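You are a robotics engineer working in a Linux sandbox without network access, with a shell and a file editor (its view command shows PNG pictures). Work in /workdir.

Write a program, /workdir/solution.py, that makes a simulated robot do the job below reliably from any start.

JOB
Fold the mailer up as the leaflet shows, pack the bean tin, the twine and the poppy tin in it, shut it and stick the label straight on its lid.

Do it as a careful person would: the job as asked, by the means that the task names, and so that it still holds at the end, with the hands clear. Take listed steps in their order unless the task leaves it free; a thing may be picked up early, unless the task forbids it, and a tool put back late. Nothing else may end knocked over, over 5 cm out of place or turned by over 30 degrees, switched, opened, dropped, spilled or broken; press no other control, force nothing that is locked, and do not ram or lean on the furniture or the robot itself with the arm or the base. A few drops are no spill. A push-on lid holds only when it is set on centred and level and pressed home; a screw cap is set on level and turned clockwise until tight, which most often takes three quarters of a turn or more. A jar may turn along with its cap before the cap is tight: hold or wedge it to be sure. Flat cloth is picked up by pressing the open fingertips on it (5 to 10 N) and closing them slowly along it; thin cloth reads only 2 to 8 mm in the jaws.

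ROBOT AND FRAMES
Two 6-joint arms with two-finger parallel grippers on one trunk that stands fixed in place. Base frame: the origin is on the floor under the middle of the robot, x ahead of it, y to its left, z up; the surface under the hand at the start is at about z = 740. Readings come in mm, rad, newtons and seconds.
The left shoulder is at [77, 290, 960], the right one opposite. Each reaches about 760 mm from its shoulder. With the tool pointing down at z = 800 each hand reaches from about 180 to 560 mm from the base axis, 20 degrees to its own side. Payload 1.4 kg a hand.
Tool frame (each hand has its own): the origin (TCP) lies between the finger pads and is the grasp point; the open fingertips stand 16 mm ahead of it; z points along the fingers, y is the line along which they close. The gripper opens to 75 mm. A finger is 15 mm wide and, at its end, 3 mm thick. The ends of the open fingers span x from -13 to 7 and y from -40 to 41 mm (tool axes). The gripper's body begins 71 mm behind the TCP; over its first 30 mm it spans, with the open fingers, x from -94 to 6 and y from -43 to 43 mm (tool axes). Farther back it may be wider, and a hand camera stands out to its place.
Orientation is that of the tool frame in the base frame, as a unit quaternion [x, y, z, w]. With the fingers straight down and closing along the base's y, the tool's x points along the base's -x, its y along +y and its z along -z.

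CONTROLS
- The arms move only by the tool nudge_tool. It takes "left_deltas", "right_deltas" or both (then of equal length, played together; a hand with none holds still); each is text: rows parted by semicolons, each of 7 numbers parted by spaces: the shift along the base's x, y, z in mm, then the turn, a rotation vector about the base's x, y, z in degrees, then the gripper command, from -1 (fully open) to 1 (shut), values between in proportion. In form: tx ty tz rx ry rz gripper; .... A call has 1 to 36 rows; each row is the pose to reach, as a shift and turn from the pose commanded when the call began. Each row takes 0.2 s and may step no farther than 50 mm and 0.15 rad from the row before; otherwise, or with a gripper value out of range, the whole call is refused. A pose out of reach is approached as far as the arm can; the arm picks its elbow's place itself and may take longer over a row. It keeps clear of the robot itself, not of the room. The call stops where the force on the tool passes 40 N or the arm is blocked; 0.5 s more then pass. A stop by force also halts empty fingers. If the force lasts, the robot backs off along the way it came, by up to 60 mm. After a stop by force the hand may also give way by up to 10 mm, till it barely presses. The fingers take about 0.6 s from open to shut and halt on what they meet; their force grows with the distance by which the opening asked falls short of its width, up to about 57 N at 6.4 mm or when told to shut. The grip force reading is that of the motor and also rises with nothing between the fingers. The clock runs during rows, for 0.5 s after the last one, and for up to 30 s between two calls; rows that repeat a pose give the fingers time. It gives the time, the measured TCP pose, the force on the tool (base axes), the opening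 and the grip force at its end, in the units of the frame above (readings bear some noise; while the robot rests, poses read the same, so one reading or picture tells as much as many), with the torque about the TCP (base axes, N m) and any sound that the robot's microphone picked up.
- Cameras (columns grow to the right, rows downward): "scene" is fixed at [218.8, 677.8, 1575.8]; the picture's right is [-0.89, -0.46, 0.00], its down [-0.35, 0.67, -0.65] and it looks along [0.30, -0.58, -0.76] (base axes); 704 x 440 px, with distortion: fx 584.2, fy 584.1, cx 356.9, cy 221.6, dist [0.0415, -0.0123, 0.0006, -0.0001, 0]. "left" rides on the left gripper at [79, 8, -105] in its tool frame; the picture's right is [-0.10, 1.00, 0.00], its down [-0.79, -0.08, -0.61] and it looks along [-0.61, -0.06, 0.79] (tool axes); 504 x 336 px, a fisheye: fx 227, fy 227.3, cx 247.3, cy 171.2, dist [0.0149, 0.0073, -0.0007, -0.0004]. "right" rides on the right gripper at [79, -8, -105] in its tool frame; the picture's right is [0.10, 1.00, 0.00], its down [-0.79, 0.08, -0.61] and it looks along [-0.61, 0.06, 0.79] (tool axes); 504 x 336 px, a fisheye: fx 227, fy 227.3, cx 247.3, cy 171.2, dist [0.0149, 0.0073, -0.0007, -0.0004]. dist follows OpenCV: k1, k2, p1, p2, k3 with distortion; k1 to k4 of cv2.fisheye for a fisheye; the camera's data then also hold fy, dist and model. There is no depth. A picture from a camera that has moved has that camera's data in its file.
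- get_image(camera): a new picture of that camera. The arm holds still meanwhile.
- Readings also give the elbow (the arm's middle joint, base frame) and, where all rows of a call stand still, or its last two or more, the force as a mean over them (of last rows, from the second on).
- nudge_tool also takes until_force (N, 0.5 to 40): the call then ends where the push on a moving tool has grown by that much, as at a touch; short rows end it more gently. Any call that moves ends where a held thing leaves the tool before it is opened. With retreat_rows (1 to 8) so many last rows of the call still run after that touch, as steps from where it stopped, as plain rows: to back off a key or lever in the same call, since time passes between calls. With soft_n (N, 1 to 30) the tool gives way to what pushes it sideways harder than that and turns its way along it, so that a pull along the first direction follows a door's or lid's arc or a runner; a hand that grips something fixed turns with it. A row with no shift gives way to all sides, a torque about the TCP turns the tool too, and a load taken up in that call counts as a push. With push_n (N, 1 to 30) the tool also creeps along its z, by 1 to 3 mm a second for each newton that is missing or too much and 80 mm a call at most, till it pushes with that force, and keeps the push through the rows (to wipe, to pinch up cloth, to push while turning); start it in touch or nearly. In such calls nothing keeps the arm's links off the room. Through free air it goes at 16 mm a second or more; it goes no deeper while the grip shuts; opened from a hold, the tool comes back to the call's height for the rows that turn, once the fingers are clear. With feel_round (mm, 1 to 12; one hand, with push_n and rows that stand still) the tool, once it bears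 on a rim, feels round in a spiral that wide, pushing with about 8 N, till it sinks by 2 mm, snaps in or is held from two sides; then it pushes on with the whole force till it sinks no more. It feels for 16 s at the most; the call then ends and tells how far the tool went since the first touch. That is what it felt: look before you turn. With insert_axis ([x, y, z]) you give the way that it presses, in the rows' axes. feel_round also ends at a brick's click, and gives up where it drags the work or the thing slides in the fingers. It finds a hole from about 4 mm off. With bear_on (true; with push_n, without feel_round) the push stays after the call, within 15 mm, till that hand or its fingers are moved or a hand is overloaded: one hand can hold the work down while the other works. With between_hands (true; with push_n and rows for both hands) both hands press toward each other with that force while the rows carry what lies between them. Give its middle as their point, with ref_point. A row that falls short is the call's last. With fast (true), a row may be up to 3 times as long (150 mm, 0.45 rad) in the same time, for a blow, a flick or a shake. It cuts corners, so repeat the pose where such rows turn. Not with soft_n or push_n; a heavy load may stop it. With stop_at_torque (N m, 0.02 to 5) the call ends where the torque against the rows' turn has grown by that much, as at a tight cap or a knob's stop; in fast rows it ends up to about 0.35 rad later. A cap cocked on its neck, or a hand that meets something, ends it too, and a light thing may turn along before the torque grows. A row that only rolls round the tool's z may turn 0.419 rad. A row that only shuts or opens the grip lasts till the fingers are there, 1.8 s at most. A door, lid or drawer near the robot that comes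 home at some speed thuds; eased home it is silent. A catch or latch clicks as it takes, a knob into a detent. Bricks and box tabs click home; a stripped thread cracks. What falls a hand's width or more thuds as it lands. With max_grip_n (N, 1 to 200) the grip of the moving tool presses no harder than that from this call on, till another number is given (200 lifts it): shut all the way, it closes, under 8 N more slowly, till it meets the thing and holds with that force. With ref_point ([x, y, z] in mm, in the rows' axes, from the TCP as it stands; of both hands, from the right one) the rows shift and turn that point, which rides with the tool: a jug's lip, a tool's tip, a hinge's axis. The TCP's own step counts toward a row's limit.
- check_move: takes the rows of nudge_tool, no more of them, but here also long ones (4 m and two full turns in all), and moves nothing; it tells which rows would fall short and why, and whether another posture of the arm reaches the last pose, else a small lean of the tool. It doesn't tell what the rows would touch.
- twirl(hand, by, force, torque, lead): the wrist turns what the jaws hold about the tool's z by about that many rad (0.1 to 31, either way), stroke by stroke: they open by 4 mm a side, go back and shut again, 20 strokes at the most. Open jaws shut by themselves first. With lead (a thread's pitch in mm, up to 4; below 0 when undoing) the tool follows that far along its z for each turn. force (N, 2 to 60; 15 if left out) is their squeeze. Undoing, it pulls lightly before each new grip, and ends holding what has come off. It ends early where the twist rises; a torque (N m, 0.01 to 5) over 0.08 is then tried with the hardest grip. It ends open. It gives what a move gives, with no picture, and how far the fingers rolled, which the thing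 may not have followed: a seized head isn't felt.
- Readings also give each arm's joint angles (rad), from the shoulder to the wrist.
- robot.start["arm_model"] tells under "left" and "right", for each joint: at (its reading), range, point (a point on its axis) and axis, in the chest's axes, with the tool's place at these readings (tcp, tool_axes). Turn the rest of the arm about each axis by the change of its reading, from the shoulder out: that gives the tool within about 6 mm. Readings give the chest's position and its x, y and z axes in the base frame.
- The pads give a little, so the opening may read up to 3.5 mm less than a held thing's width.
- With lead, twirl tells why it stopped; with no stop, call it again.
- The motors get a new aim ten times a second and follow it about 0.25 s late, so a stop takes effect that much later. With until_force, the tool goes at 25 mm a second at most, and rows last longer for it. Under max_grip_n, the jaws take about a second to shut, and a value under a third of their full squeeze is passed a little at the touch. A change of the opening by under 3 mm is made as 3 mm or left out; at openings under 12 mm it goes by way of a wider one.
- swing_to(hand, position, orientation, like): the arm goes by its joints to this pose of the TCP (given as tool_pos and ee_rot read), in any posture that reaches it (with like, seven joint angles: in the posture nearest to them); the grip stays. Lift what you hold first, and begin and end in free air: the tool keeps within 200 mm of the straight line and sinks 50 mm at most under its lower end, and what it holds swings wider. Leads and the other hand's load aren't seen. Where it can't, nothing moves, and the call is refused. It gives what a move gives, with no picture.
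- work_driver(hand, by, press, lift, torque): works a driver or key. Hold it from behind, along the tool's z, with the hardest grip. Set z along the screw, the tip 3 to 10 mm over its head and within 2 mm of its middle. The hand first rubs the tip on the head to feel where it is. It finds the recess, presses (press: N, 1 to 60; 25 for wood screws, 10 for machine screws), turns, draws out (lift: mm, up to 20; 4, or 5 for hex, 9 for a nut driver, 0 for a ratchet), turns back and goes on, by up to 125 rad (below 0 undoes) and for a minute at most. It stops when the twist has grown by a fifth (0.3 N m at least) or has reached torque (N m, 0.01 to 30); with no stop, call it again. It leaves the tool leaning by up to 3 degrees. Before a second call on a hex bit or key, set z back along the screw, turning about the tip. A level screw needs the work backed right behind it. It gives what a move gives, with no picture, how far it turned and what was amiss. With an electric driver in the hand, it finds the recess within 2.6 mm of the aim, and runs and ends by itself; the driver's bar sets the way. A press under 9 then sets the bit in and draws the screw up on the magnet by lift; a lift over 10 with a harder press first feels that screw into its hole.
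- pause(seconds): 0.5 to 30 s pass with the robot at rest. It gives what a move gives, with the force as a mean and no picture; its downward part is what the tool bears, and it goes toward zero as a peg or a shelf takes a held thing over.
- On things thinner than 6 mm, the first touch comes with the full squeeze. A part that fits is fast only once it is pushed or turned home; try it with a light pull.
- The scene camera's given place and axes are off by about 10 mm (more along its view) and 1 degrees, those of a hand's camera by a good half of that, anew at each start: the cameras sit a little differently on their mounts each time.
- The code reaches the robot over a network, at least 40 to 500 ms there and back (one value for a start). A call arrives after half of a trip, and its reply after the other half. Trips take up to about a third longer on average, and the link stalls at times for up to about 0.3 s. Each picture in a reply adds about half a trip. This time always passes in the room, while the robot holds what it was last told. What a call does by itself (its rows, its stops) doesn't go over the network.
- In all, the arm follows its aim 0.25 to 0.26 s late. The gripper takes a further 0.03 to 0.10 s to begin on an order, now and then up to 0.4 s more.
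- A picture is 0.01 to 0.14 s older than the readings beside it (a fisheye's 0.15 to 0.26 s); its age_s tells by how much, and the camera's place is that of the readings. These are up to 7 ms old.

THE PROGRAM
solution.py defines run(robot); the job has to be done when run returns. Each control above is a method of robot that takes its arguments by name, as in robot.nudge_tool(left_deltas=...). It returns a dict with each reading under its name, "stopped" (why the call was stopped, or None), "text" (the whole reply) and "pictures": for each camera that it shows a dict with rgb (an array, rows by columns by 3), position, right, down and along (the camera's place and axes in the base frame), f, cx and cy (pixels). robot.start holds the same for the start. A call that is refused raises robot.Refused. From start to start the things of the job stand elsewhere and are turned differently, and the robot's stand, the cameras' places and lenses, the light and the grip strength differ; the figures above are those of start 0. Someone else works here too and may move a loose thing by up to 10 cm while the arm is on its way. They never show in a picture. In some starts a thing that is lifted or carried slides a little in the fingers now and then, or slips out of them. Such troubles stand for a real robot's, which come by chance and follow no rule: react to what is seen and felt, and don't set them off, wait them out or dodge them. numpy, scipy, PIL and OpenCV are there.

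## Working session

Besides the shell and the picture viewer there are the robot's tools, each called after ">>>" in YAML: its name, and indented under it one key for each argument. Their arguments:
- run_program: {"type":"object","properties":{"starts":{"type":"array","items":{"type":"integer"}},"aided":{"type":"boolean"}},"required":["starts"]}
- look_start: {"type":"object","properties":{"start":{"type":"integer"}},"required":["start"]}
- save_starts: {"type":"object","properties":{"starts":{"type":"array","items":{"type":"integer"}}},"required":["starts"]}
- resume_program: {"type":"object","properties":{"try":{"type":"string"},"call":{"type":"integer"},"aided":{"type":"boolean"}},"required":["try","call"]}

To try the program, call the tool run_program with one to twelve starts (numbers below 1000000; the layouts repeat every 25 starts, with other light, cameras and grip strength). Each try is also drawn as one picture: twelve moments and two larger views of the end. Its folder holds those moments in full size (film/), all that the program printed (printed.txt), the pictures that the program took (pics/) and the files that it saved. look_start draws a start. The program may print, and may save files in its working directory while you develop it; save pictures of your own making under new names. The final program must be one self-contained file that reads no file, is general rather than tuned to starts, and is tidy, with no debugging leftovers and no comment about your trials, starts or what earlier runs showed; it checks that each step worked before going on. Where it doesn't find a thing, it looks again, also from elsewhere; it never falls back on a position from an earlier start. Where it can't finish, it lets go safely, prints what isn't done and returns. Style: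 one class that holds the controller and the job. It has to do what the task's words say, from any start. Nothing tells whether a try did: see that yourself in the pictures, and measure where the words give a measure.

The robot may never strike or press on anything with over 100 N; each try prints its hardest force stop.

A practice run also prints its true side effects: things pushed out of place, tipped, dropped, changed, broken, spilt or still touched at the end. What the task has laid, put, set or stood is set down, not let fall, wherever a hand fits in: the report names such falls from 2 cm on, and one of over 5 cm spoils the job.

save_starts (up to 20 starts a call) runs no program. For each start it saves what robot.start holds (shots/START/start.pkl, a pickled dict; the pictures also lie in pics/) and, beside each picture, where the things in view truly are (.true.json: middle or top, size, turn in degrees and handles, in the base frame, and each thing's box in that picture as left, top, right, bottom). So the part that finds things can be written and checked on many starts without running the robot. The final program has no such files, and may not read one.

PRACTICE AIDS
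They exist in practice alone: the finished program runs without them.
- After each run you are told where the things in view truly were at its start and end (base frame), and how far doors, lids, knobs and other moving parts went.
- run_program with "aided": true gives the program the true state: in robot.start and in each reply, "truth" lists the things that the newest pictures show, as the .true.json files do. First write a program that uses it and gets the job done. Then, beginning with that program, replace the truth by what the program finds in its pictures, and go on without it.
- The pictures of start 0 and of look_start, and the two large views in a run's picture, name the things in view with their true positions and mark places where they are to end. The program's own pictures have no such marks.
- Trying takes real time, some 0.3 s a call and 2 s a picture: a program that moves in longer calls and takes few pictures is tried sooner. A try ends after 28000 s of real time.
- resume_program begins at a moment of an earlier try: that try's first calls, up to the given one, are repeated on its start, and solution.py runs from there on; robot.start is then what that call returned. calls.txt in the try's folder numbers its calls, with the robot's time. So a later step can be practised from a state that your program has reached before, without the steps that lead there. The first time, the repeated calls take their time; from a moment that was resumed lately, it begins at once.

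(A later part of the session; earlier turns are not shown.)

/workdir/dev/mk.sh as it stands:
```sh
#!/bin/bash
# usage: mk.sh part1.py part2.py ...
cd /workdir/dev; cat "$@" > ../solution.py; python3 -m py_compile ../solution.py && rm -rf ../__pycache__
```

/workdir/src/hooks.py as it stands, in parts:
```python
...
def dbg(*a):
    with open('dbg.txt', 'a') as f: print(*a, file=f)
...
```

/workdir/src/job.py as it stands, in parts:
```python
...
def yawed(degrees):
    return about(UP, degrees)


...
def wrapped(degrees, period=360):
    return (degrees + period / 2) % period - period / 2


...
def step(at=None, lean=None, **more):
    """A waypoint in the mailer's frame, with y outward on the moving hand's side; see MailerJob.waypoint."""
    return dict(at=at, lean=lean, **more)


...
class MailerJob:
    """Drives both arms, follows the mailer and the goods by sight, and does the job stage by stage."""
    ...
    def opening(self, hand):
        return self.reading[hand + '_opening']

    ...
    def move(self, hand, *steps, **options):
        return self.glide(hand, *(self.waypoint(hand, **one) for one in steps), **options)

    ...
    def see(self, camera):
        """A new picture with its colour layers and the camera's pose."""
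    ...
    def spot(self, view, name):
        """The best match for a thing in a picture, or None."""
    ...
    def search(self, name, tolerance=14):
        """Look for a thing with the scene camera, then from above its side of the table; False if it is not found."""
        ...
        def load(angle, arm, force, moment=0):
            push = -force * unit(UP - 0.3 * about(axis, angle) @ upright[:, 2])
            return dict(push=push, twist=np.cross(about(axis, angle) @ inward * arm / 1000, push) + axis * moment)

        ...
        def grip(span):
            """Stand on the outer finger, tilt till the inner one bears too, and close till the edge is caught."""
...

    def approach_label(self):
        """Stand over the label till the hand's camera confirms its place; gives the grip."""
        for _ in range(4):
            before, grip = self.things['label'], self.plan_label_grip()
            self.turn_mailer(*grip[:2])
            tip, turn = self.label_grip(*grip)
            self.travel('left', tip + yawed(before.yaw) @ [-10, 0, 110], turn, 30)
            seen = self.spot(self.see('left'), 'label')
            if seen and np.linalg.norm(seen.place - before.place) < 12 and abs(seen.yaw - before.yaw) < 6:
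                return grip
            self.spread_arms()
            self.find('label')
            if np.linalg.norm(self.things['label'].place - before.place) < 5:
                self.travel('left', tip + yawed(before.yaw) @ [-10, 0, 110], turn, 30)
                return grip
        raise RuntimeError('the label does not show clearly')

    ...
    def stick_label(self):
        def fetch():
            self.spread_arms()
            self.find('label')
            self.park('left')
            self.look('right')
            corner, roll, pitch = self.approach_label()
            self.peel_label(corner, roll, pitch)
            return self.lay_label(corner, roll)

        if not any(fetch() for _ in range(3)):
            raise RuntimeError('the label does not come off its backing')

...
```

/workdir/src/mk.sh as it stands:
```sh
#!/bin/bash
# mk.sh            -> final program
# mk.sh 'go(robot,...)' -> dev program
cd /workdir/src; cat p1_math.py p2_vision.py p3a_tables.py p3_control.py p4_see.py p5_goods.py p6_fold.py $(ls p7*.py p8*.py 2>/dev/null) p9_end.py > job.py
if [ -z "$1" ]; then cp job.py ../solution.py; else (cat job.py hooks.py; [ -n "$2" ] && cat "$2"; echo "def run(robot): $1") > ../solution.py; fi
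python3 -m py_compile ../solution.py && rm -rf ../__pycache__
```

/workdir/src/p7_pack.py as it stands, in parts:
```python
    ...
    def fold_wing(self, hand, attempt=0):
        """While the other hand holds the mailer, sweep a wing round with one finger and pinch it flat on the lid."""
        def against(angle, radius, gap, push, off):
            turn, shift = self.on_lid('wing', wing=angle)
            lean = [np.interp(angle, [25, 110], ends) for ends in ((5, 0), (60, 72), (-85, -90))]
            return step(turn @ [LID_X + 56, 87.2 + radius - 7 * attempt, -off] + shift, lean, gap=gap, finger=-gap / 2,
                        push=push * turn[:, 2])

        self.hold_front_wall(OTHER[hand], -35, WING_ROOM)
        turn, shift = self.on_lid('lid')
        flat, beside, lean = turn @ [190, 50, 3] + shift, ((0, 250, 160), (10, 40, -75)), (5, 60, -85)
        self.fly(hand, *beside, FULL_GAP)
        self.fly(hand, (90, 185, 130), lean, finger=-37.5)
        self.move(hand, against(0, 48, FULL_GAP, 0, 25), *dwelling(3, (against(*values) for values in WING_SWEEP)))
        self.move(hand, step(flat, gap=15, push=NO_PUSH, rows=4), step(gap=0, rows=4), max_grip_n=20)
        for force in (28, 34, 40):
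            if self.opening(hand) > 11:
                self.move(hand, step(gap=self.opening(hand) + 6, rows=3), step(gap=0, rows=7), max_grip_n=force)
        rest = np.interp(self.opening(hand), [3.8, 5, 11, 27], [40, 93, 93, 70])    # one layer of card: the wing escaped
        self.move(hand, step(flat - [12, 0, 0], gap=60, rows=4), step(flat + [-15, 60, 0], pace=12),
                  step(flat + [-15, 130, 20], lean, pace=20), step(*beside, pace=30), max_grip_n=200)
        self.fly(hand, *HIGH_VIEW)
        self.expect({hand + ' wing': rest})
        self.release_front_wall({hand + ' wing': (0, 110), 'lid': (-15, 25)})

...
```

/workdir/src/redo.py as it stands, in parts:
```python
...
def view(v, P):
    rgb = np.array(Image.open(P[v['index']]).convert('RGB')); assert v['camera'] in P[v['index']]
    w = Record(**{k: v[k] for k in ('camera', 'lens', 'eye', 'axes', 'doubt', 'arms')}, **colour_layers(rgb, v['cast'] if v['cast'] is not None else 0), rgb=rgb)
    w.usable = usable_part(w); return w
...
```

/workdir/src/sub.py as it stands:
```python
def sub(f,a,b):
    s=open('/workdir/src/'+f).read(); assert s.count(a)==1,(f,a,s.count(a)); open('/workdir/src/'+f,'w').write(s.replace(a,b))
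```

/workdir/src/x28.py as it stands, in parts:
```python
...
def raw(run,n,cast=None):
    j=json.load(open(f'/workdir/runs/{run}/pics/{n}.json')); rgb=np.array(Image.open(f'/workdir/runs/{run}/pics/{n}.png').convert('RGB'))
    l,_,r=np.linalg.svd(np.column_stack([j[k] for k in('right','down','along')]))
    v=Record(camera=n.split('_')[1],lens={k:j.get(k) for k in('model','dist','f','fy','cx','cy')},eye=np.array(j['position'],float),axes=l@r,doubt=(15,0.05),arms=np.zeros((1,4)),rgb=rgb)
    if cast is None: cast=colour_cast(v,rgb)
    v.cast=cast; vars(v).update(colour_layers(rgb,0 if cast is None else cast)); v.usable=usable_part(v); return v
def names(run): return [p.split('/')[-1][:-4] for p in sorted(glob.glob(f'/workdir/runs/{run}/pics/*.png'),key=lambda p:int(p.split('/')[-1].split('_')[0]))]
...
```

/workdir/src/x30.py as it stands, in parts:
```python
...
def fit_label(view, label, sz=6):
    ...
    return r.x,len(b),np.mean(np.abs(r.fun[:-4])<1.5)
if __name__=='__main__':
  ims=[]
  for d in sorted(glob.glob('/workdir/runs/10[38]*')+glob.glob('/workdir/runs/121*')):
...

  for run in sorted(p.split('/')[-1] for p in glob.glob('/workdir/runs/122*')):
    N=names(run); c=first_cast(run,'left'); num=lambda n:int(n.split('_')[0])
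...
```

```bash
cd /workdir/runs; awk '/MARK pack/,/MARK fold_wings/' 123_start6001/dbg.txt | grep -E "wing" | cut -c1-120; python3 - <<'EOF'
import glob,pickle,re,sys
sys.path.insert(0,'/workdir/src')
import numpy as np
for d in sorted(glob.glob('/workdir/runs/10[38]*')+glob.glob('/workdir/runs/12[13]*')+glob.glob('/workdir/runs/09[69]*')):
    try: t=open(d+'/dbg.txt').read(); V,L=pickle.load(open(d+'/log.pkl','rb'))
    except Exception as e: continue
    m=re.search(r'MARK fold_wings call (\d+)',t)
    if not m: continue
    c=int(m[1]); f={}
    for v in V:
        if c-3<=v['call']<=c+15: f.update(v['fresh'])
    sw=t[m.end():]; tk=[int(x) for x in re.findall(r'swing.* tuck=(\d+)',sw)[:9]]
    pin=re.findall(r'fold_wing ([lr]) .* op (\d+) .*wing=(1[4-9]\d)',t)
    print(d.split('/')[-1], 'wings',f.get('left wing'),f.get('right wing'),'max tuck',max(tk or [0]),[p for p in pin if int(p[1])<40])
EOF
grep -n "wing\|tuck" /workdir/src/p1_math.py | cut -c1-200
```

```text
526 fold_wing l [  0. 252. 158.] err [ 0.  2. -2.] op 75 
527 fold_wing l [127. 192. 128.] err [ 0.  4. -2.] op 75 
529 fold_wing l [ 56.  55. 128.] err [-2.  0. -1.] op 50 Lwing=134 lid=-2
530 fold_wing l [ 62.  51. 128.] err [ 2.  1. -1.] op 7 Lwing=172 lid=0 back=90
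531 fold_wing l [  0. 247. 167.] err [ 0. -3.  7.] op 60 
532 fold_wing l [-31. 202. 241.] err [-1. -3.  6.] op 60 
534 rise r [-56.  61. 125.] err [5. 1. 2.] op 55 Lwing=94
538 LOOK r 730 0.85 front=90 Lwing=98 lid=-0 | off: Lwing+5 x-2 y-2 | 
547 fold_wing r [ -3. 253. 157.] err [-3.  3. -3.] op 75 
548 fold_wing r [124. 191. 123.] err [-3.  3. -7.] op 75 
550 fold_wing r [ 56.  56. 126.] err [-2.  1. -3.] op 50 Rwing=133 lid=-3
551 fold_wing r [ 58.  52. 123.] err [-2.  2. -5.] op 12 Rwing=167 lid=0
552 fold_wing r [ 60.  51. 123.] err [ 0.  1. -5.] op 7 Rwing=172
553 fold_wing r [  1. 250. 162.] err [ 1. -0.  2.] op 60 
554 fold_wing r [-29. 203. 240.] err [ 1. -2.  5.] op 60 
556 rise l [-58.  52. 127.] err [ 5. -3.  3.] op 55 Rwing=96
560 LOOK l 736 0.86 front=90 Rwing=96 lid=1 | off: x-2 | 
MARK fold_wings call 560 real 1622
096_start27 wings 92.3 92.1 max tuck 140 [('r', '7', '172'), ('l', '7', '172')]
096_start28 wings 91.6 92.1 max tuck 135 [('r', '21', '151'), ('r', '7', '172'), ('l', '7', '172')]
096_start30 wings 92.2 85.7 max tuck 139 [('r', '12', '167'), ('l', '7', '172')]
096_start32 wings 91.6 81.8 max tuck 142 [('r', '17', '160'), ('l', '7', '172')]
096_start33 wings 92.2 80.6 max tuck 137 [('r', '21', '154'), ('l', '7', '172')]
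096_start36 wings 92.8 92.9 max tuck 136 [('r', '7', '172'), ('l', '7', '172')]
099_start1001 wings 93.0 88.2 max tuck 142 [('r', '7', '172'), ('l', '7', '172')]
099_start1008 wings 92.4 81.8 max tuck 140 [('r', '16', '159'), ('l', '7', '172')]
099_start29 wings 92.6 92.3 max tuck 140 [('r', '7', '172'), ('l', '7', '172')]
099_start35 wings 92.7 92.7 max tuck 138 [('r', '7', '172'), ('l', '7', '172')]
099_start59 wings 93.0 82.3 max tuck 139 [('r', '22', '151'), ('l', '7', '172')]
103_start13 wings 92.7 93.0 max tuck 139 [('r', '7', '172'), ('l', '7', '172')]
103_start16 wings 93.4 87.9 max tuck 140 [('r', '8', '172'), ('l', '6', '172')]
103_start17 wings 92.6 80.3 max tuck 140 [('r', '21', '153'), ('l', '7', '172')]
103_start57 wings 91.8 80.3 max tuck 135 [('r', '19', '155'), ('l', '7', '172')]
103_start60 wings 93.0 88.5 max tuck 140 [('r', '7', '172'), ('l', '7', '172')]
108_start10 wings 92.5 86.9 max tuck 142 [('l', '7', '172'), ('r', '8', '172')]
108_start14 wings 91.8 79.8 max tuck 141 [('l', '7', '172'), ('r', '21', '152')]
108_start15 wings 92.8 79.4 max tuck 138 [('l', '8', '172'), ('r', '21', '151')]
108_start37 wings 93.6 93.6 max tuck 141 [('l', '6', '172'), ('r', '7', '172')]
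108_start39 wings 92.1 91.5 max tuck 140 [('l', '6', '172'), ('r', '7', '172')]
108_start40 wings 93.9 92.9 max tuck 138 [('l', '7', '172'), ('r', '7', '172')]
108_start6 wings 92.5 92.5 max tuck 140 [('l', '7', '172'), ('r', '7', '172')]
121_start0 wings 92.8 82.3 max tuck 139 [('l', '6', '172'), ('r', '20', '156')]
121_start1011 wings 92.5 92.7 max tuck 137 [('l', '7', '172'), ('r', '6', '172')]
121_start1017 wings 92.3 92.2 max tuck 136 [('l', '7', '172'), ('r', '7', '172')]
121_start1018 wings 93.0 75.6 max tuck 145 [('l', '8', '172'), ('r', '27', '144')]
121_start1021 wings 92.4 91.9 max tuck 142 [('l', '8', '172'), ('r', '7', '172')]
121_start5003 wings 91.9 93.3 max tuck 143 [('l', '7', '172'), ('r', '7', '172')]
121_start5024 wings 92.9 92.6 max tuck 139 [('l', '7', '172'), ('r', '6', '172')]
123_start6000 wings 92.5 92.4 max tuck 140 [('l', '7', '172'), ('r', '7', '172')]
123_start6001 wings 93.4 95.7 max tuck 115 [('l', '7', '172'), ('r', '12', '167'), ('r', '7', '172')]
123_start6016 wings 92.5 91.8 max tuck 136 [('l', '7', '172'), ('r', '6', '172')]
123_start6019 wings 92.7 92.0 max tuck 142 [('l', '7', '172'), ('r', '6', '172')]
123_start6021 wings 91.8 91.4 max tuck 138 [('l', '7', '172'), ('r', '7', '172')]
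48:    """Swings a tool that points down so that it points ahead by this much."""
126:    swing = np.arcsin(np.clip(local[1, 2], -1, 1))
128:    rest = (rotation([0, pitch, 0]) @ rotation(swing * UP)).T @ local @ FLANGE_TO_TOOL.T
135:    joints = np.array([-side * yaw, lift, elbow, pitch - lift - elbow + np.pi / 2, np.pi / 2 + side * swing,
199:    swing = rotvec(end[1] @ start[1].T)
200:    return [(start[0] + (end[0] - start[0]) * k / count, rotation(swing * k / count) @ start[1])
248:        'tuck': ('lid', (TUCK_X, 0), (0, -1), both([(TUCK_X, 83), (305, 82.3), (315.5, 78), (319.7, 68)]))}
252:        'wing': ('lid', 87.2, [(137, 87.2), (143, 110), (160, 132.5), (187, 150.6), (223, 150.6), (245, 87.2)]),
```

```bash
cd /workdir/src && cat > /tmp/fix3.py <<'EOF'
exec(open('/workdir/src/sub.py').read())
sub('p7_pack.py', """        for force in (28, 34, 40):
            if self.opening(hand) > 11:
                self.move(hand, step(gap=self.opening(hand) + 6, rows=3), step(gap=0, rows=7), max_grip_n=force)
        rest = np.interp(self.opening(hand), [3.8, 5, 11, 27], [40, 93, 93, 70])    # one layer of card: the wing escaped
""", """        for force in (28, 34, 40):      # not flat again: a wing set past square would stand in the tuck flap's way
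            if self.opening(hand) > 18:
                self.move(hand, step(gap=self.opening(hand) + 6, rows=3), step(gap=14, rows=6), max_grip_n=force)
        rest = np.interp(self.opening(hand), [3.8, 5, 27], [40, 93, 73])    # one layer of card: the wing has escaped
""")
EOF
python3 /tmp/fix3.py; ./mk.sh; grep -n "def colour_of" -A22 p2_vision.py; cat > x34.py <<'EOF'
exec(open('x30.py').read().split("if __name__=='__main__':\n  ims")[0])
for d in sorted(glob.glob('/workdir/runs/108*')+glob.glob('/workdir/runs/12[13]*')):
    run=d.split('/')[-1]
    try: V,L=pickle.load(open(d+'/log.pkl','rb')); t=open(d+'/dbg.txt').read()
    except Exception: continue
    P=names(run); P=P[len(P)-(max(v['index'] for v in V)+1):]
    C=[int(c) for c in re.findall(r'(\d+) spot label left',t)]
    if not C or C[-1]<500: continue
    v=[v for v in V if v['call']==C[-1]][0]; i=V.index(v) if False else [k for k,u in enumerate(V) if u is v][0]
    w=raw(run,P[v['index']],v['cast']); w.eye,w.axes=v['eye'],v['axes']
    T=[u['things']['label'] for u in V[:i] if u['camera']=='scene' and 'label' in u['things']][-1]
    lab=Record(place=T[0],yaw=wrapped(T[1]+90,180)); F=yawed(lab.yaw)
    out=[]
    for u in (w.usable,w.usable*0+1):
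        s=MailerJob.spot(Record(table=Record(near=200,far=800)),Record(**{**vars(w),'usable':u}),'label')
        out.append(s and ((F.T@(s.place-lab.place))[:2].round().tolist(),round(wrapped(s.yaw-lab.yaw,180)),round(float(s.miss),1)))
    r=fit_label(w,lab,6); print(run,out,r and (r[0].round().tolist(),round(r[2],2)))
for run in sorted(p.split('/')[-1] for p in glob.glob('/workdir/runs/122*')): pass
EOF
timeout 200 python3 x34.py
```

```text
314:def colour_of(view, name):
315-    """The pixels that may have the colour of a thing, and those that surely have."""
316-    red, blue = view.over_red, view.over_blue
317-    if name == 'bean tin':
318-        by_poppy_tin = cv2.dilate(np.uint8(colour_of(view, 'poppy tin')[1]), np.ones((15, 15), np.uint8))
319-        strength = -(red + 0.6 * blue) / 0.13 * (blue > -0.12) * (by_poppy_tin == 0)
320-    elif name == 'poppy tin':
321-        strength = -blue / 0.1 * (red < -0.02)
322-    elif name == 'twine':
323-        strength = red / 0.18 * (blue > 0.12)
324-    else:
325-        strength = 2. * ((np.abs(red) < 0.1) & (np.abs(blue) < 0.1) & (view.bright > 140) | (view.bright > 240))
326-    strength = strength * (view.bright > 18) * ((view.usable > 0) | (strength > 3))
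327-    return strength > 1, strength > 1.9
328-
329-
330-def blobs(mask, sure):
331-    """The border pixels of each patch in a mask that has sure pixels; small gaps do not part a patch."""
332-    mask, square = np.uint8(mask), np.ones((3, 3), np.uint8)
333-    patches = cv2.connectedComponents(cv2.dilate(mask, square))[1]
334-    rows, columns = np.nonzero(mask - cv2.erode(mask, square))
335-    borders = [np.c_[columns, rows][patches[rows, columns] == k]
336-               for k in np.flatnonzero(np.bincount(patches[sure]) > 15)]
108_start10 [([8.0, 4.0], -1, 4.1), ([7.0, 3.0], 0, 2.5)] ([-3.0, 8.0, 10.0, 0.0], np.float64(0.96))
108_start14 [([-5.0, 1.0], -1, 5.4), ([-1.0, 2.0], 0, 2.3)] ([-2.0, 2.0, 3.0, -0.0], np.float64(0.94))
108_start15 [([-83.0, 563.0], 57, 8.1), ([-82.0, 565.0], 58, 5.4)] None
108_start37 [([-7.0, -1.0], -2, 3.9), ([-5.0, 1.0], -1, 1.7)] ([-5.0, 2.0, 1.0, -1.0], np.float64(1.0))
108_start39 [([-4.0, 7.0], -1, 7.5), ([-2.0, 7.0], 1, 4.5)] ([-2.0, 3.0, 3.0, -0.0], np.float64(0.75))
108_start40 [([-50.0, 572.0], 52, 8.1), ([-48.0, 573.0], 53, 5.0)] None
108_start6 [([-8.0, 0.0], -1, 5.7), ([-4.0, 2.0], 0, 2.5)] ([-5.0, 2.0, 3.0, 0.0], np.float64(0.91))
121_start0 [([0.0, 4.0], 0, 3.0), ([1.0, 2.0], 0, 2.2)] ([-2.0, -2.0, 3.0, 0.0], np.float64(1.0))
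121_start1011 [([-6.0, 1.0], -1, 4.3), ([-2.0, 2.0], 0, 1.7)] ([-6.0, 5.0, 5.0, -0.0], np.float64(0.91))
121_start1017 [([-5.0, 1.0], -2, 4.4), ([-2.0, 2.0], 0, 1.6)] ([-4.0, 4.0, 3.0, 0.0], np.float64(0.97))
121_start1021 [([-8.0, -0.0], -2, 4.1), ([-4.0, 1.0], 0, 1.6)] ([-5.0, 2.0, 1.0, 0.0], np.float64(0.99))
121_start5003 [([-2.0, 4.0], 0, 1.5), ([-2.0, 4.0], 0, 1.5)] ([-7.0, 3.0, 5.0, 1.0], np.float64(1.0))
121_start5024 [([-0.0, -1.0], 0, 1.5), ([-0.0, -1.0], 0, 1.5)] ([-3.0, -1.0, 3.0, -0.0], np.float64(0.99))
123_start6000 [([-1.0, -0.0], 0, 1.7), ([-0.0, -2.0], 0, 1.3)] ([-3.0, -4.0, 3.0, 0.0], np.float64(0.99))
123_start6001 [([-4.0, 3.0], -2, 5.9), ([-1.0, 2.0], 0, 3.0)] ([-1.0, 1.0, 2.0, -0.0], np.float64(0.88))
123_start6016 [([-4.0, 4.0], 1, 2.3), ([-3.0, 1.0], 0, 1.6)] ([-7.0, -2.0, 5.0, -0.0], np.float64(1.0))
123_start6019 [([-6.0, -1.0], -1, 5.7), ([-2.0, 0.0], 0, 2.6)] ([-3.0, 1.0, 3.0, 0.0], np.float64(0.92))
123_start6021 [([-6.0, 7.0], -2, 6.7), ([-3.0, 7.0], 0, 4.0)] ([-4.0, 6.0, 4.0, 0.0], np.float64(0.82))
```

```bash
cd /workdir/src && cat > /tmp/fix4.py <<'EOF'
exec(open('/workdir/src/sub.py').read())
sub('p8_label.py', '''    def approach_label(self):
        """Stand over the label till the hand's camera confirms its place; gives the grip."""
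''', '''    def approach_label(self, trust):
        """Stand over the label till the hand's camera confirms its place; gives the grip.

        That camera shares the fingers' error, so the place is drawn toward what it sees by the share `trust`.
        """
''')
sub('p8_label.py', '''            seen = self.spot(self.see('left'), 'label')
            if seen and np.linalg.norm(seen.place - before.place) < 12 and abs(seen.yaw - before.yaw) < 6:
                return grip
''', '''            view = self.see('left')
            view.usable[:] = 1      # the dark feeder would be blanked out as part of the gripper
            seen = self.spot(view, 'label')
            if seen and np.linalg.norm(seen.place - before.place) < 13 and abs(seen.yaw - before.yaw) < 6:
                before.place = before.place + trust * (seen.place - before.place)
                return grip
''')
sub('p8_label.py', "        def fetch():\n", "        def fetch(trust):\n")
sub('p8_label.py', "self.approach_label()\n", "self.approach_label(trust)\n")
sub('p8_label.py', "any(fetch() for _ in range(3))", "any(fetch(trust) for trust in (0.5, 1, 0.75, 0))")
EOF
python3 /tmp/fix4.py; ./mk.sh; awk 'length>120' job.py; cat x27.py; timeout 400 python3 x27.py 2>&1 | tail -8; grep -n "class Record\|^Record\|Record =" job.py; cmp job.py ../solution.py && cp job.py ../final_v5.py
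```

```text
src=open('/workdir/src/dry.py').read(); exec(src[:src.index("if __name__")])
ops=iter([27,27,7]+[7]*99)
Dry.opening=lambda s,h: next(ops) if traceback.extract_stack()[-2].name=='fold_wing' else s.reading[h+'_opening']
d=dry(375,-40)
# jam path
d=Dry(390,-35); d.off=(0,0,0); d.things={'label':Record(place=np.array([456,367,740.]),yaw=2)}
d.expect({'front':89,'back':91,**{f'{h} {k}':v for h in HANDS for k,v in ROLLED.items()},'left wing':93,'right wing':83,'tuck':54})
LID_JAM=-1; n=[0]; orig=d.swing_lid_shut
def sw():
    global LID_JAM
    r=orig(); print('swing',r,d.angle('lid')); LID_JAM=28; return r
d.swing_lid_shut=sw
d.shut(); print([t[0]+t[1][0] for t in d.log], d.bad)
  File "/workdir/src/x27.py", line 4, in <module>
    d=dry(375,-40)
  File "<string>", line 57, in dry
  File "<string>", line 2313, in stick_label
  File "<string>", line 2313, in <genexpr>
  File "<string>", line 2309, in fetch
  File "<string>", line 2199, in approach_label
AttributeError: 'NoneType' object has no attribute 'usable'
```

```bash
cd /workdir/src && grep -n "def see\|def spot" dry.py; sed -i 's/def see(s, *\([a-z]*\)): *\(return None\|pass\)/def see(s, \1): return Record(usable=np.zeros(2))/' dry.py; grep -n "def see" dry.py; timeout 400 python3 x27.py 2>&1 | tail -8 | cut -c1-400; grep -n "Record" job.py | head -2; cmp job.py ../solution.py && echo same
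```

```text
33:    def see(s,c): return None
35:    def spot(s,v,name): return s.things[name]
33:    def see(s, c): return Record(usable=np.zeros(2))
(375, -40, 0) 370 3780 rise l tilt 1; swing_lid_shut l tilt 1
swing False 12.0
swing True 90.0
['make_wayr', 'make_wayl', 'swing_lid_shutl', 'swing_lid_shutl', 'swing_lid_shutl', 'swing_lid_shutl', 'swing_lid_shutl', 'swing_lid_shutl', 'swing_lid_shutl', 'swing_lid_shutl', 'swing_lid_shutl', 'swings_downl', 'swing_lid_shutl', 'risel', 'swing_lid_shutl', 'hold_front_wallr', 'hold_front_wallr', 'hold_front_wallr', 'bear_downr', 'hold_front_walll', 'carryr', 'bear_downr', 'carryl', 'fold_wingl
9:from types import SimpleNamespace as Record
541:    return Record(**{**vars(view), 'eye': view.eye + change[:3], 'axes': rotation(change[3:]) @ view.axes})
same
```

>>> run_program:
  starts: [7000,7001,7002,7003,7004,7005,7006,7007,7008,7009,7010,7011]

```text
start 7000: the program ran to its end; ended at 1524 s after 751 calls; force stops 0; side effects: none; picture: runs/124_start7000/film.png
truly, at the start (base frame, mm): mailer middle [453.0, 92.0, 741.0], turned -62.0 degrees; bean tin middle [424.0, -198.0, 748.0], turned 145.0 degrees; mailer inside top [456.0, 94.0, 743.0], turned -62.0 degrees; twine middle [483.0, -294.0, 749.0], turned -147.0 degrees; poppy tin middle [308.0, -147.0, 748.0], turned -114.0 degrees; label middle [602.0, 398.0, 815.0], turned -117.0 degrees; mailer left front ear middle [309.0, 154.0, 741.0], turned to -0.0 degrees (shut 90.0, open 0.0); mailer left outer wall middle [389.0, 211.0, 741.0], turned to 0.0 degrees (shut 90.0, open 0.0); mailer front wall middle [367.0, 46.0, 741.0], turned to 0.0 degrees (shut 90.0, open 0.0); mailer left wall top middle [370.0, 246.0, 741.0], turned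 to 0.0 degrees (shut 90.0, open 0.0); mailer left inner wall middle [351.0, 281.0, 741.0], turned to 0.0 degrees (shut 90.0, open 0.0); mailer right front ear middle [426.0, -62.0, 741.0], turned to -0.0 degrees (shut 90.0, open 0.0); mailer left back ear middle [480.0, 246.0, 741.0], turned to 0.0 degrees (shut 90.0, open 0.0); mailer back wall middle [539.0, 139.0, 741.0], turned to -0.0 degrees (shut 90.0, open 0.0); mailer right outer wall middle [517.0, -27.0, 741.0], turned to 0.0 degrees (shut 90.0, open 0.0); mailer right wall top middle [536.0, -62.0, 741.0], turned to 0.0 degrees (shut 90.0, open 0.0)
truly, at the end (base frame, mm): mailer middle [352.0, -64.0, 741.0], turned -98.0 degrees; twine middle [324.0, -95.0, 752.0], turned 177.0 degrees; poppy tin middle [334.0, -22.0, 751.0], turned 173.0 degrees; label middle [602.0, 398.0, 815.0], turned -117.0 degrees; mailer tuck flap middle [281.0, -55.0, 887.0], turned to 22.0 degrees (shut 90.0, open 0.0); mailer left lid wing middle [359.0, 22.0, 825.0], turned to 91.5 degrees (shut 90.0, open 0.0); mailer left wall top middle [365.0, 30.0, 815.0], turned to 81.8 degrees (shut 90.0, open 0.0); mailer lid middle [362.0, -66.0, 847.0], turned to 55.9 degrees (shut 90.0, open 0.0); mailer front wall middle [292.0, -56.0, 778.0], turned to 90.8 degrees (shut 90.0, open 0.0); mailer left inner wall middle [364.0, 26.0, 779.0], turned to 97.5 degrees (shut 90.0, open 0.0); mailer left outer wall middle [365.0, 33.0, 778.0], turned to 89.7 degrees (shut 90.0, open 0.0); mailer right lid wing middle [336.0, -149.0, 825.0], turned to 92.4 degrees (shut 90.0, open 0.0); mailer right wall top middle [339.0, -159.0, 815.0], turned to 80.6 degrees (shut 90.0, open 0.0); mailer right outer wall middle [339.0, -162.0,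 778.0], turned to 89.7 degrees (shut 90.0, open 0.0); mailer right inner wall middle [340.0, -155.0, 780.0], turned to 98.8 degrees (shut 90.0, open 0.0)
truly, parts that move: mailer left front ear turns from 90 (shut) to 0 (open) degrees: -0 at the start, -0 to 157 on the way, 89.6 at the end; mailer left outer wall turns from 90 (shut) to 0 (open) degrees: 0 at the start, -1 to 90.4 on the way, 89.7 at the end; mailer front wall turns from 90 (shut) to 0 (open) degrees: 0 at the start, 0 to 131.7 on the way, 90.8 at the end; mailer left wall top turns from 90 (shut) to 0 (open) degrees: 0 at the start, -5.4 to 98.5 on the way, 81.8 at the end; mailer left inner wall turns from 90 (shut) to 0 (open) degrees: 0 at the start, 0 to 108.9 on the way, 97.5 at the end; mailer right front ear turns from 90 (shut) to 0 (open) degrees: -0 at the start, -0 to 155.9 on the way, 89.6 at the end; mailer left back ear turns from 90 (shut) to 0 (open) degrees: 0 at the start, -29.4 to 172 on the way, 89.6 at the end; mailer back wall turns from 90 (shut) to 0 (open) degrees: -0 at the start, -0.2 to 155.6 on the way, 91 at the end
Setback in shutting the lid: the lid does not stay shut.
Setback in shutting the lid: the left hand cannot reach [270. -42. 889.].
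Not done: shutting the lid, laying the label, pressing the label on.

start 7001: the program ran to its end; ended at 1260 s after 657 calls; force stops 0; side effects: none; picture: runs/124_start7001/film.png
truly, at the start (base frame, mm): mailer middle [372.0, -52.0, 741.0], turned -90.0 degrees; bean tin middle [578.0, -306.0, 748.0], turned -135.0 degrees; mailer inside top [376.0, -52.0, 743.0], turned -90.0 degrees; twine middle [727.0, -370.0, 749.0], turned 165.0 degrees; poppy tin middle [491.0, -406.0, 748.0], turned 135.0 degrees; label middle [456.0, 309.0, 815.0], turned -59.0 degrees; mailer left front ear middle [276.0, 71.0, 741.0], turned to -0.0 degrees (shut 90.0, open 0.0); mailer left outer wall middle [373.0, 83.0, 741.0], turned to 0.0 degrees (shut 90.0, open 0.0); mailer left wall top middle [373.0, 123.0, 741.0], turned to 0.0 degrees (shut 90.0, open 0.0); mailer front wall middle [275.0, -52.0, 741.0], turned to 0.0 degrees (shut 90.0, open 0.0); mailer left inner wall middle [373.0, 162.0, 741.0], turned to 0.0 degrees (shut 90.0, open 0.0); mailer left back ear middle [469.0, 70.0, 741.0], turned to 0.0 degrees (shut 90.0, open 0.0); mailer back wall middle [470.0, -53.0, 741.0], turned to -0.0 degrees (shut 90.0, open 0.0); mailer right front ear middle [275.0, -175.0, 741.0], turned to -0.0 degrees (shut 90.0, open 0.0); mailer right outer wall middle [372.0, -187.0, 741.0], turned to 0.0 degrees (shut 90.0, open 0.0); mailer left lid wing middle [567.0, 61.0, 741.0], turned to 0.0 degrees (shut 90.0, open 0.0)
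truly, at the end (base frame, mm): label middle [384.0, -32.0, 814.0], turned -92.0 degrees; mailer right wall top middle [383.0, -131.0, 815.0], turned to 80.3 degrees (shut 90.0, open 0.0); mailer right outer wall middle [383.0, -135.0, 778.0], turned to 89.7 degrees (shut 90.0, open 0.0); mailer right inner wall middle [383.0, -128.0, 780.0], turned to 99.1 degrees (shut 90.0, open 0.0); mailer lid middle [388.0, -36.0, 812.0], turned to 91.2 degrees (shut 90.0, open 0.0); mailer front wall middle [326.0, -33.0, 778.0], turned to 89.3 degrees (shut 90.0, open 0.0); mailer tuck flap middle [329.0, -34.0, 777.0], turned to 88.5 degrees (shut 90.0, open 0.0); new foam ring middle [365.0, 600.0, 754.0], turned 0.0 degrees; label feeder middle [488.0, 328.0, 777.0], turned -59.0 degrees; mailer left wall top middle [392.0, 59.0, 815.0], turned to 80.8 degrees (shut 90.0, open 0.0); scrap tray middle [525.0, 490.0, 752.0], turned -90.0 degrees; mailer left inner wall middle [392.0, 55.0, 780.0], turned to 98.5 degrees (shut 90.0, open 0.0); mailer left outer wall middle [392.0, 62.0, 778.0], turned to 89.7 degrees (shut 90.0, open 0.0)
truly, parts that move: mailer left front ear turns from 90 (shut) to 0 (open) degrees: -0 at the start, -0 to 157.4 on the way, 89.6 at the end; mailer left outer wall turns from 90 (shut) to 0 (open) degrees: 0 at the start, -1 to 90.4 on the way, 89.7 at the end; mailer left wall top turns from 90 (shut) to 0 (open) degrees: 0 at the start, -5.3 to 98.4 on the way, 80.8 at the end; mailer front wall turns from 90 (shut) to 0 (open) degrees: 0 at the start, 0 to 126.5 on the way, 89.3 at the end; mailer left inner wall turns from 90 (shut) to 0 (open) degrees: 0 at the start, 0 to 108.4 on the way, 98.5 at the end; mailer left back ear turns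 from 90 (shut) to 0 (open) degrees: 0 at the start, -26.6 to 172 on the way, 89.6 at the end; mailer back wall turns from 90 (shut) to 0 (open) degrees: -0 at the start, -0 to 155.3 on the way, 91 at the end; mailer right front ear turns from 90 (shut) to 0 (open) degrees: -0 at the start, -0 to 157 on the way, 89.6 at the end

start 7002: the program ran to its end; ended at 1418 s after 708 calls; force stops 0; side effects: none; picture: runs/124_start7002/film.png
truly, at the start (base frame, mm): mailer middle [334.0, -46.0, 741.0], turned -71.0 degrees; bean tin middle [267.0, -289.0, 748.0], turned 60.0 degrees; mailer inside top [338.0, -44.0, 743.0], turned -71.0 degrees; twine middle [568.0, -186.0, 749.0], turned 54.0 degrees; poppy tin middle [524.0, -330.0, 748.0], turned 11.0 degrees; label middle [456.0, 367.0, 815.0], turned -88.0 degrees; mailer right front ear middle [284.0, -193.0, 741.0], turned to -0.0 degrees (shut 90.0, open 0.0); mailer right outer wall middle [379.0, -173.0, 741.0], turned to -0.0 degrees (shut 90.0, open 0.0); mailer right wall top middle [392.0, -211.0, 741.0], turned to 0.0 degrees (shut 90.0, open 0.0); mailer right inner wall middle [405.0, -248.0, 741.0], turned to 0.0 degrees (shut 90.0, open 0.0); mailer left outer wall middle [289.0, 82.0, 741.0], turned to 0.0 degrees (shut 90.0, open 0.0); mailer left front ear middle [202.0, 38.0, 741.0], turned to -0.0 degrees (shut 90.0, open 0.0); mailer left wall top middle [276.0, 119.0, 741.0], turned to 0.0 degrees (shut 90.0, open 0.0); mailer front wall middle [242.0, -78.0, 741.0], turned to 0.0 degrees (shut 90.0, open 0.0); mailer right back ear middle [466.0, -129.0, 741.0], turned to 0.0 degrees (shut 90.0, open 0.0); mailer left inner wall middle [263.0, 156.0, 741.0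], turned to 0.0 degrees (shut 90.0, open 0.0)
truly, at the end (base frame, mm): label middle [351.0, -39.0, 814.0], turned -91.0 degrees; mailer right wall top middle [345.0, -137.0, 815.0], turned to 79.8 degrees (shut 90.0, open 0.0); mailer right outer wall middle [345.0, -141.0, 778.0], turned to 89.7 degrees (shut 90.0, open 0.0); mailer right inner wall middle [345.0, -133.0, 780.0], turned to 99.5 degrees (shut 90.0, open 0.0); mailer lid middle [348.0, -42.0, 812.0], turned to 91.2 degrees (shut 90.0, open 0.0); mailer front wall middle [286.0, -40.0, 778.0], turned to 89.3 degrees (shut 90.0, open 0.0); mailer back wall middle [409.0, -44.0, 778.0], turned to 91.0 degrees (shut 90.0, open 0.0); label feeder middle [491.0, 367.0, 777.0], turned -86.0 degrees; scrap tray middle [425.0, 590.0, 752.0], turned -90.0 degrees; mailer left wall top middle [350.0, 53.0, 815.0], turned to 80.2 degrees (shut 90.0, open 0.0); mailer left lid wing middle [351.0, 44.0, 785.0], turned to 91.7 degrees (shut 90.0, open 0.0); mailer left inner wall middle [350.0, 49.0, 780.0], turned to 99.1 degrees (shut 90.0, open 0.0); new foam ring middle [265.0, 700.0, 754.0], turned 0.0 degrees; mailer left outer wall middle [350.0, 56.0, 778.0], turned to 89.7 degrees (shut 90.0, open 0.0)
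truly, parts that move: mailer right front ear turns from 90 (shut) to 0 (open) degrees: -0 at the start, -0 to 156.2 on the way, 89.6 at the end; mailer right outer wall turns from 90 (shut) to 0 (open) degrees: -0 at the start, -0 to 90.4 on the way, 89.7 at the end; mailer right wall top turns from 90 (shut) to 0 (open) degrees: 0 at the start, -1.5 to 93.1 on the way, 79.8 at the end; mailer right inner wall turns from 90 (shut) to 0 (open) degrees: 0 at the start, 0 to 112 on the way, 99.5 at the end; mailer left outer wall turns from 90 (shut) to 0 (open) degrees: 0 at the start, -0.9 to 90.4 on the way, 89.7 at the end; mailer left front ear turns from 90 (shut) to 0 (open) degrees: -0 at the start, -0 to 157.7 on the way, 89.6 at the end; mailer left wall top turns from 90 (shut) to 0 (open) degrees: 0 at the start, -5.3 to 98.4 on the way, 80.2 at the end; mailer front wall turns from 90 (shut) to 0 (open) degrees: 0 at the start, 0 to 127.8 on the way, 89.3 at the end

start 7003: the program ran to its end; ended at 1443 s after 694 calls; force stops 0; side effects: none; picture: runs/124_start7003/film.png
truly, at the start (base frame, mm): mailer middle [322.0, 20.0, 741.0], turned -127.0 degrees; bean tin middle [364.0, -285.0, 748.0], turned 19.0 degrees; mailer inside top [325.0, 18.0, 743.0], turned -127.0 degrees; twine middle [456.0, -355.0, 749.0], turned 100.0 degrees; poppy tin middle [564.0, -319.0, 748.0], turned -44.0 degrees; label middle [476.0, 386.0, 815.0], turned -126.0 degrees; mailer front wall middle [244.0, 79.0, 741.0], turned to 0.0 degrees (shut 90.0, open 0.0); mailer left front ear middle [318.0, 176.0, 741.0], turned to -0.0 degrees (shut 90.0, open 0.0); mailer left outer wall middle [403.0, 129.0, 741.0], turned to 0.0 degrees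 (shut 90.0, open 0.0); mailer left wall top middle [426.0, 161.0, 741.0], turned to 0.0 degrees (shut 90.0, open 0.0); mailer right back ear middle [327.0, -136.0, 741.0], turned to 0.0 degrees (shut 90.0, open 0.0); mailer right lid wing middle [410.0, -187.0, 741.0], turned to 0.0 degrees (shut 90.0, open 0.0); mailer back wall middle [401.0, -38.0, 741.0], turned to -0.0 degrees (shut 90.0, open 0.0); mailer left back ear middle [473.0, 61.0, 741.0], turned to 0.0 degrees (shut 90.0, open 0.0); mailer left inner wall middle [450.0, 192.0, 741.0], turned to 0.0 degrees (shut 90.0, open 0.0); mailer right inner wall middle [195.0, -152.0, 741.0], turned to 0.0 degrees (shut 90.0, open 0.0)
truly, at the end (base frame, mm): label middle [455.0, -46.0, 814.0], turned -119.0 degrees; mailer right wall top middle [412.0, -131.0, 815.0], turned to 80.9 degrees (shut 90.0, open 0.0); mailer right outer wall middle [411.0, -134.0, 778.0], turned to 89.7 degrees (shut 90.0, open 0.0); mailer right inner wall middle [414.0, -128.0, 780.0], turned to 98.4 degrees (shut 90.0, open 0.0); mailer lid middle [459.0, -48.0, 812.0], turned to 91.2 degrees (shut 90.0, open 0.0); mailer front wall middle [405.0, -17.0, 778.0], turned to 89.3 degrees (shut 90.0, open 0.0); label feeder middle [506.0, 364.0, 777.0], turned -126.0 degrees; scrap tray middle [425.0, 590.0, 752.0], turned -90.0 degrees; mailer left wall top middle [506.0, 35.0, 815.0], turned to 80.7 degrees (shut 90.0, open 0.0); mailer left lid wing middle [503.0, 26.0, 785.0], turned to 91.7 degrees (shut 90.0, open 0.0); mailer left inner wall middle [504.0, 31.0, 780.0], turned to 98.7 degrees (shut 90.0, open 0.0); new foam ring middle [265.0, 700.0, 754.0], turned 0.0 degrees; mailer left outer wall middle [508.0, 37.0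, 778.0], turned to 89.7 degrees (shut 90.0, open 0.0)
truly, parts that move: mailer front wall turns from 90 (shut) to 0 (open) degrees: 0 at the start, 0 to 130.2 on the way, 89.3 at the end; mailer left front ear turns from 90 (shut) to 0 (open) degrees: -0 at the start, -0 to 156.7 on the way, 89.6 at the end; mailer left outer wall turns from 90 (shut) to 0 (open) degrees: 0 at the start, -0.9 to 90.4 on the way, 89.7 at the end; mailer left wall top turns from 90 (shut) to 0 (open) degrees: 0 at the start, -5.3 to 98.4 on the way, 80.7 at the end; mailer right back ear turns from 90 (shut) to 0 (open) degrees: 0 at the start, -52.4 to 162.7 on the way, 89.6 at the end; mailer right lid wing turns from 90 (shut) to 0 (open) degrees: 0 at the start, 0 to 172 on the way, 92.3 at the end; mailer back wall turns from 90 (shut) to 0 (open) degrees: -0 at the start, -0 to 156.1 on the way, 91 at the end; mailer left back ear turns from 90 (shut) to 0 (open) degrees: 0 at the start, -30.7 to 168.8 on the way, 89.6 at the end

start 7004: the program ran to its end; ended at 1360 s after 707 calls; force stops 0; side effects: none; picture: runs/124_start7004/film.png
truly, at the start (base frame, mm): mailer middle [422.0, 27.0, 741.0], turned -65.0 degrees; bean tin middle [358.0, -352.0, 748.0], turned -23.0 degrees; mailer inside top [426.0, 28.0, 743.0], turned -65.0 degrees; twine middle [626.0, -138.0, 749.0], turned -171.0 degrees; poppy tin middle [384.0, -229.0, 748.0], turned -84.0 degrees; label middle [385.0, 418.0, 815.0], turned -122.0 degrees; mailer right front ear middle [386.0, -125.0, 741.0], turned to -0.0 degrees (shut 90.0, open 0.0); mailer front wall middle [333.0, -14.0, 741.0], turned to 0.0 degrees (shut 90.0, open 0.0); mailer left front ear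 middle [283.0, 97.0, 741.0], turned to -0.0 degrees (shut 90.0, open 0.0); mailer right outer wall middle [479.0, -96.0, 741.0], turned to -0.0 degrees (shut 90.0, open 0.0); mailer right wall top middle [496.0, -132.0, 741.0], turned to 0.0 degrees (shut 90.0, open 0.0); mailer left outer wall middle [366.0, 149.0, 741.0], turned to 0.0 degrees (shut 90.0, open 0.0); mailer left wall top middle [349.0, 185.0, 741.0], turned to 0.0 degrees (shut 90.0, open 0.0); mailer left inner wall middle [332.0, 221.0, 741.0], turned to 0.0 degrees (shut 90.0, open 0.0); mailer right inner wall middle [512.0, -168.0, 741.0], turned to 0.0 degrees (shut 90.0, open 0.0); mailer left back ear middle [459.0, 179.0, 741.0], turned to 0.0 degrees (shut 90.0, open 0.0)
truly, at the end (base frame, mm): label middle [472.0, -41.0, 814.0], turned -117.0 degrees; mailer right wall top middle [428.0, -122.0, 815.0], turned to 80.6 degrees (shut 90.0, open 0.0); mailer right outer wall middle [427.0, -125.0, 778.0], turned to 89.7 degrees (shut 90.0, open 0.0); mailer right inner wall middle [430.0, -119.0, 780.0], turned to 98.7 degrees (shut 90.0, open 0.0); label feeder middle [417.0, 398.0, 777.0], turned -122.0 degrees; mailer lid middle [473.0, -38.0, 812.0], turned to 91.1 degrees (shut 90.0, open 0.0); mailer front wall middle [418.0, -9.0, 778.0], turned to 89.3 degrees (shut 90.0, open 0.0); mailer left wall top middle [517.0, 47.0, 815.0], turned to 80.7 degrees (shut 90.0, open 0.0); mailer left inner wall middle [515.0, 43.0, 780.0], turned to 98.7 degrees (shut 90.0, open 0.0); new foam ring middle [365.0, 700.0, 754.0], turned 0.0 degrees; mailer left outer wall middle [518.0, 50.0, 778.0], turned to 89.7 degrees (shut 90.0, open 0.0); scrap tray middle [525.0, 590.0, 752.0], turned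 -90.0 degrees
truly, parts that move: mailer right front ear turns from 90 (shut) to 0 (open) degrees: -0 at the start, -0 to 156.8 on the way, 89.6 at the end; mailer front wall turns from 90 (shut) to 0 (open) degrees: 0 at the start, 0 to 129.9 on the way, 89.3 at the end; mailer left front ear turns from 90 (shut) to 0 (open) degrees: -0 at the start, -0 to 156.9 on the way, 89.6 at the end; mailer right outer wall turns from 90 (shut) to 0 (open) degrees: -0 at the start, -0 to 90.4 on the way, 89.7 at the end; mailer right wall top turns from 90 (shut) to 0 (open) degrees: 0 at the start, -1.2 to 98.3 on the way, 80.6 at the end; mailer left outer wall turns from 90 (shut) to 0 (open) degrees: 0 at the start, -0.9 to 90.4 on the way, 89.7 at the end; mailer left wall top turns from 90 (shut) to 0 (open) degrees: 0 at the start, -5.2 to 98.3 on the way, 80.7 at the end; mailer left inner wall turns from 90 (shut) to 0 (open) degrees: 0 at the start, 0 to 113.4 on the way, 98.7 at the end

start 7005: the program ran to its end; ended at 1472 s after 705 calls; force stops 0; side effects: none; picture: runs/124_start7005/film.png
truly, at the start (base frame, mm): mailer middle [338.0, 90.0, 741.0], turned -72.0 degrees; bean tin middle [409.0, -267.0, 748.0], turned -84.0 degrees; mailer inside top [342.0, 91.0, 743.0], turned -72.0 degrees; twine middle [505.0, -284.0, 749.0], turned -120.0 degrees; poppy tin middle [306.0, -339.0, 748.0], turned 155.0 degrees; label middle [563.0, 354.0, 815.0], turned -117.0 degrees; mailer left outer wall middle [296.0, 218.0, 741.0], turned to 0.0 degrees (shut 90.0, open 0.0); mailer front wall middle [245.0, 59.0, 741.0], turned to 0.0 degrees (shut 90.0, open 0.0); mailer left front ear middle [208.0, 176.0, 741.0], turned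 to -0.0 degrees (shut 90.0, open 0.0); mailer back wall middle [431.0, 120.0, 741.0], turned to -0.0 degrees (shut 90.0, open 0.0); mailer left wall top middle [284.0, 256.0, 741.0], turned to 0.0 degrees (shut 90.0, open 0.0); mailer right inner wall middle [404.0, -114.0, 741.0], turned to 0.0 degrees (shut 90.0, open 0.0); mailer left back ear middle [392.0, 236.0, 741.0], turned to 0.0 degrees (shut 90.0, open 0.0); mailer right wall top middle [392.0, -77.0, 741.0], turned to 0.0 degrees (shut 90.0, open 0.0); mailer left inner wall middle [272.0, 293.0, 741.0], turned to 0.0 degrees (shut 90.0, open 0.0); mailer right outer wall middle [380.0, -39.0, 741.0], turned to 0.0 degrees (shut 90.0, open 0.0)
truly, at the end (base frame, mm): label middle [473.0, -36.0, 814.0], turned -120.0 degrees; mailer right wall top middle [426.0, -118.0, 815.0], turned to 80.7 degrees (shut 90.0, open 0.0); mailer right outer wall middle [424.0, -121.0, 778.0], turned to 89.7 degrees (shut 90.0, open 0.0); mailer right inner wall middle [428.0, -115.0, 780.0], turned to 98.7 degrees (shut 90.0, open 0.0); mailer lid middle [475.0, -37.0, 812.0], turned to 91.1 degrees (shut 90.0, open 0.0); mailer front wall middle [422.0, -5.0, 778.0], turned to 89.3 degrees (shut 90.0, open 0.0); mailer left wall top middle [524.0, 44.0, 815.0], turned to 80.3 degrees (shut 90.0, open 0.0); scrap tray middle [475.0, 590.0, 752.0], turned -90.0 degrees; mailer left lid wing middle [521.0, 36.0, 785.0], turned to 91.6 degrees (shut 90.0, open 0.0); new foam ring middle [315.0, 700.0, 754.0], turned 0.0 degrees; mailer left inner wall middle [522.0, 41.0, 780.0], turned to 99.0 degrees (shut 90.0, open 0.0); mailer left outer wall middle [526.0, 47.0, 778.0], turned to 89.7 degrees (shut 90.0, open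 0.0); label feeder middle [597.0, 338.0, 777.0], turned -117.0 degrees
truly, parts that move: mailer left outer wall turns from 90 (shut) to 0 (open) degrees: 0 at the start, -0.9 to 90.4 on the way, 89.7 at the end; mailer front wall turns from 90 (shut) to 0 (open) degrees: 0 at the start, 0 to 127.8 on the way, 89.3 at the end; mailer left front ear turns from 90 (shut) to 0 (open) degrees: -0 at the start, -0 to 156.9 on the way, 89.6 at the end; mailer back wall turns from 90 (shut) to 0 (open) degrees: -0 at the start, -0 to 155.5 on the way, 91 at the end; mailer left wall top turns from 90 (shut) to 0 (open) degrees: 0 at the start, -5.3 to 98.4 on the way, 80.3 at the end; mailer right inner wall turns from 90 (shut) to 0 (open) degrees: 0 at the start, 0 to 109.6 on the way, 98.7 at the end; mailer left back ear turns from 90 (shut) to 0 (open) degrees: 0 at the start, -28.6 to 172 on the way, 89.6 at the end; mailer right wall top turns from 90 (shut) to 0 (open) degrees: 0 at the start, -0.7 to 98.2 on the way, 80.7 at the end

start 7006: the program ran to its end; ended at 1286 s after 650 calls; force stops 0; side effects: none; picture: runs/124_start7006/film.png
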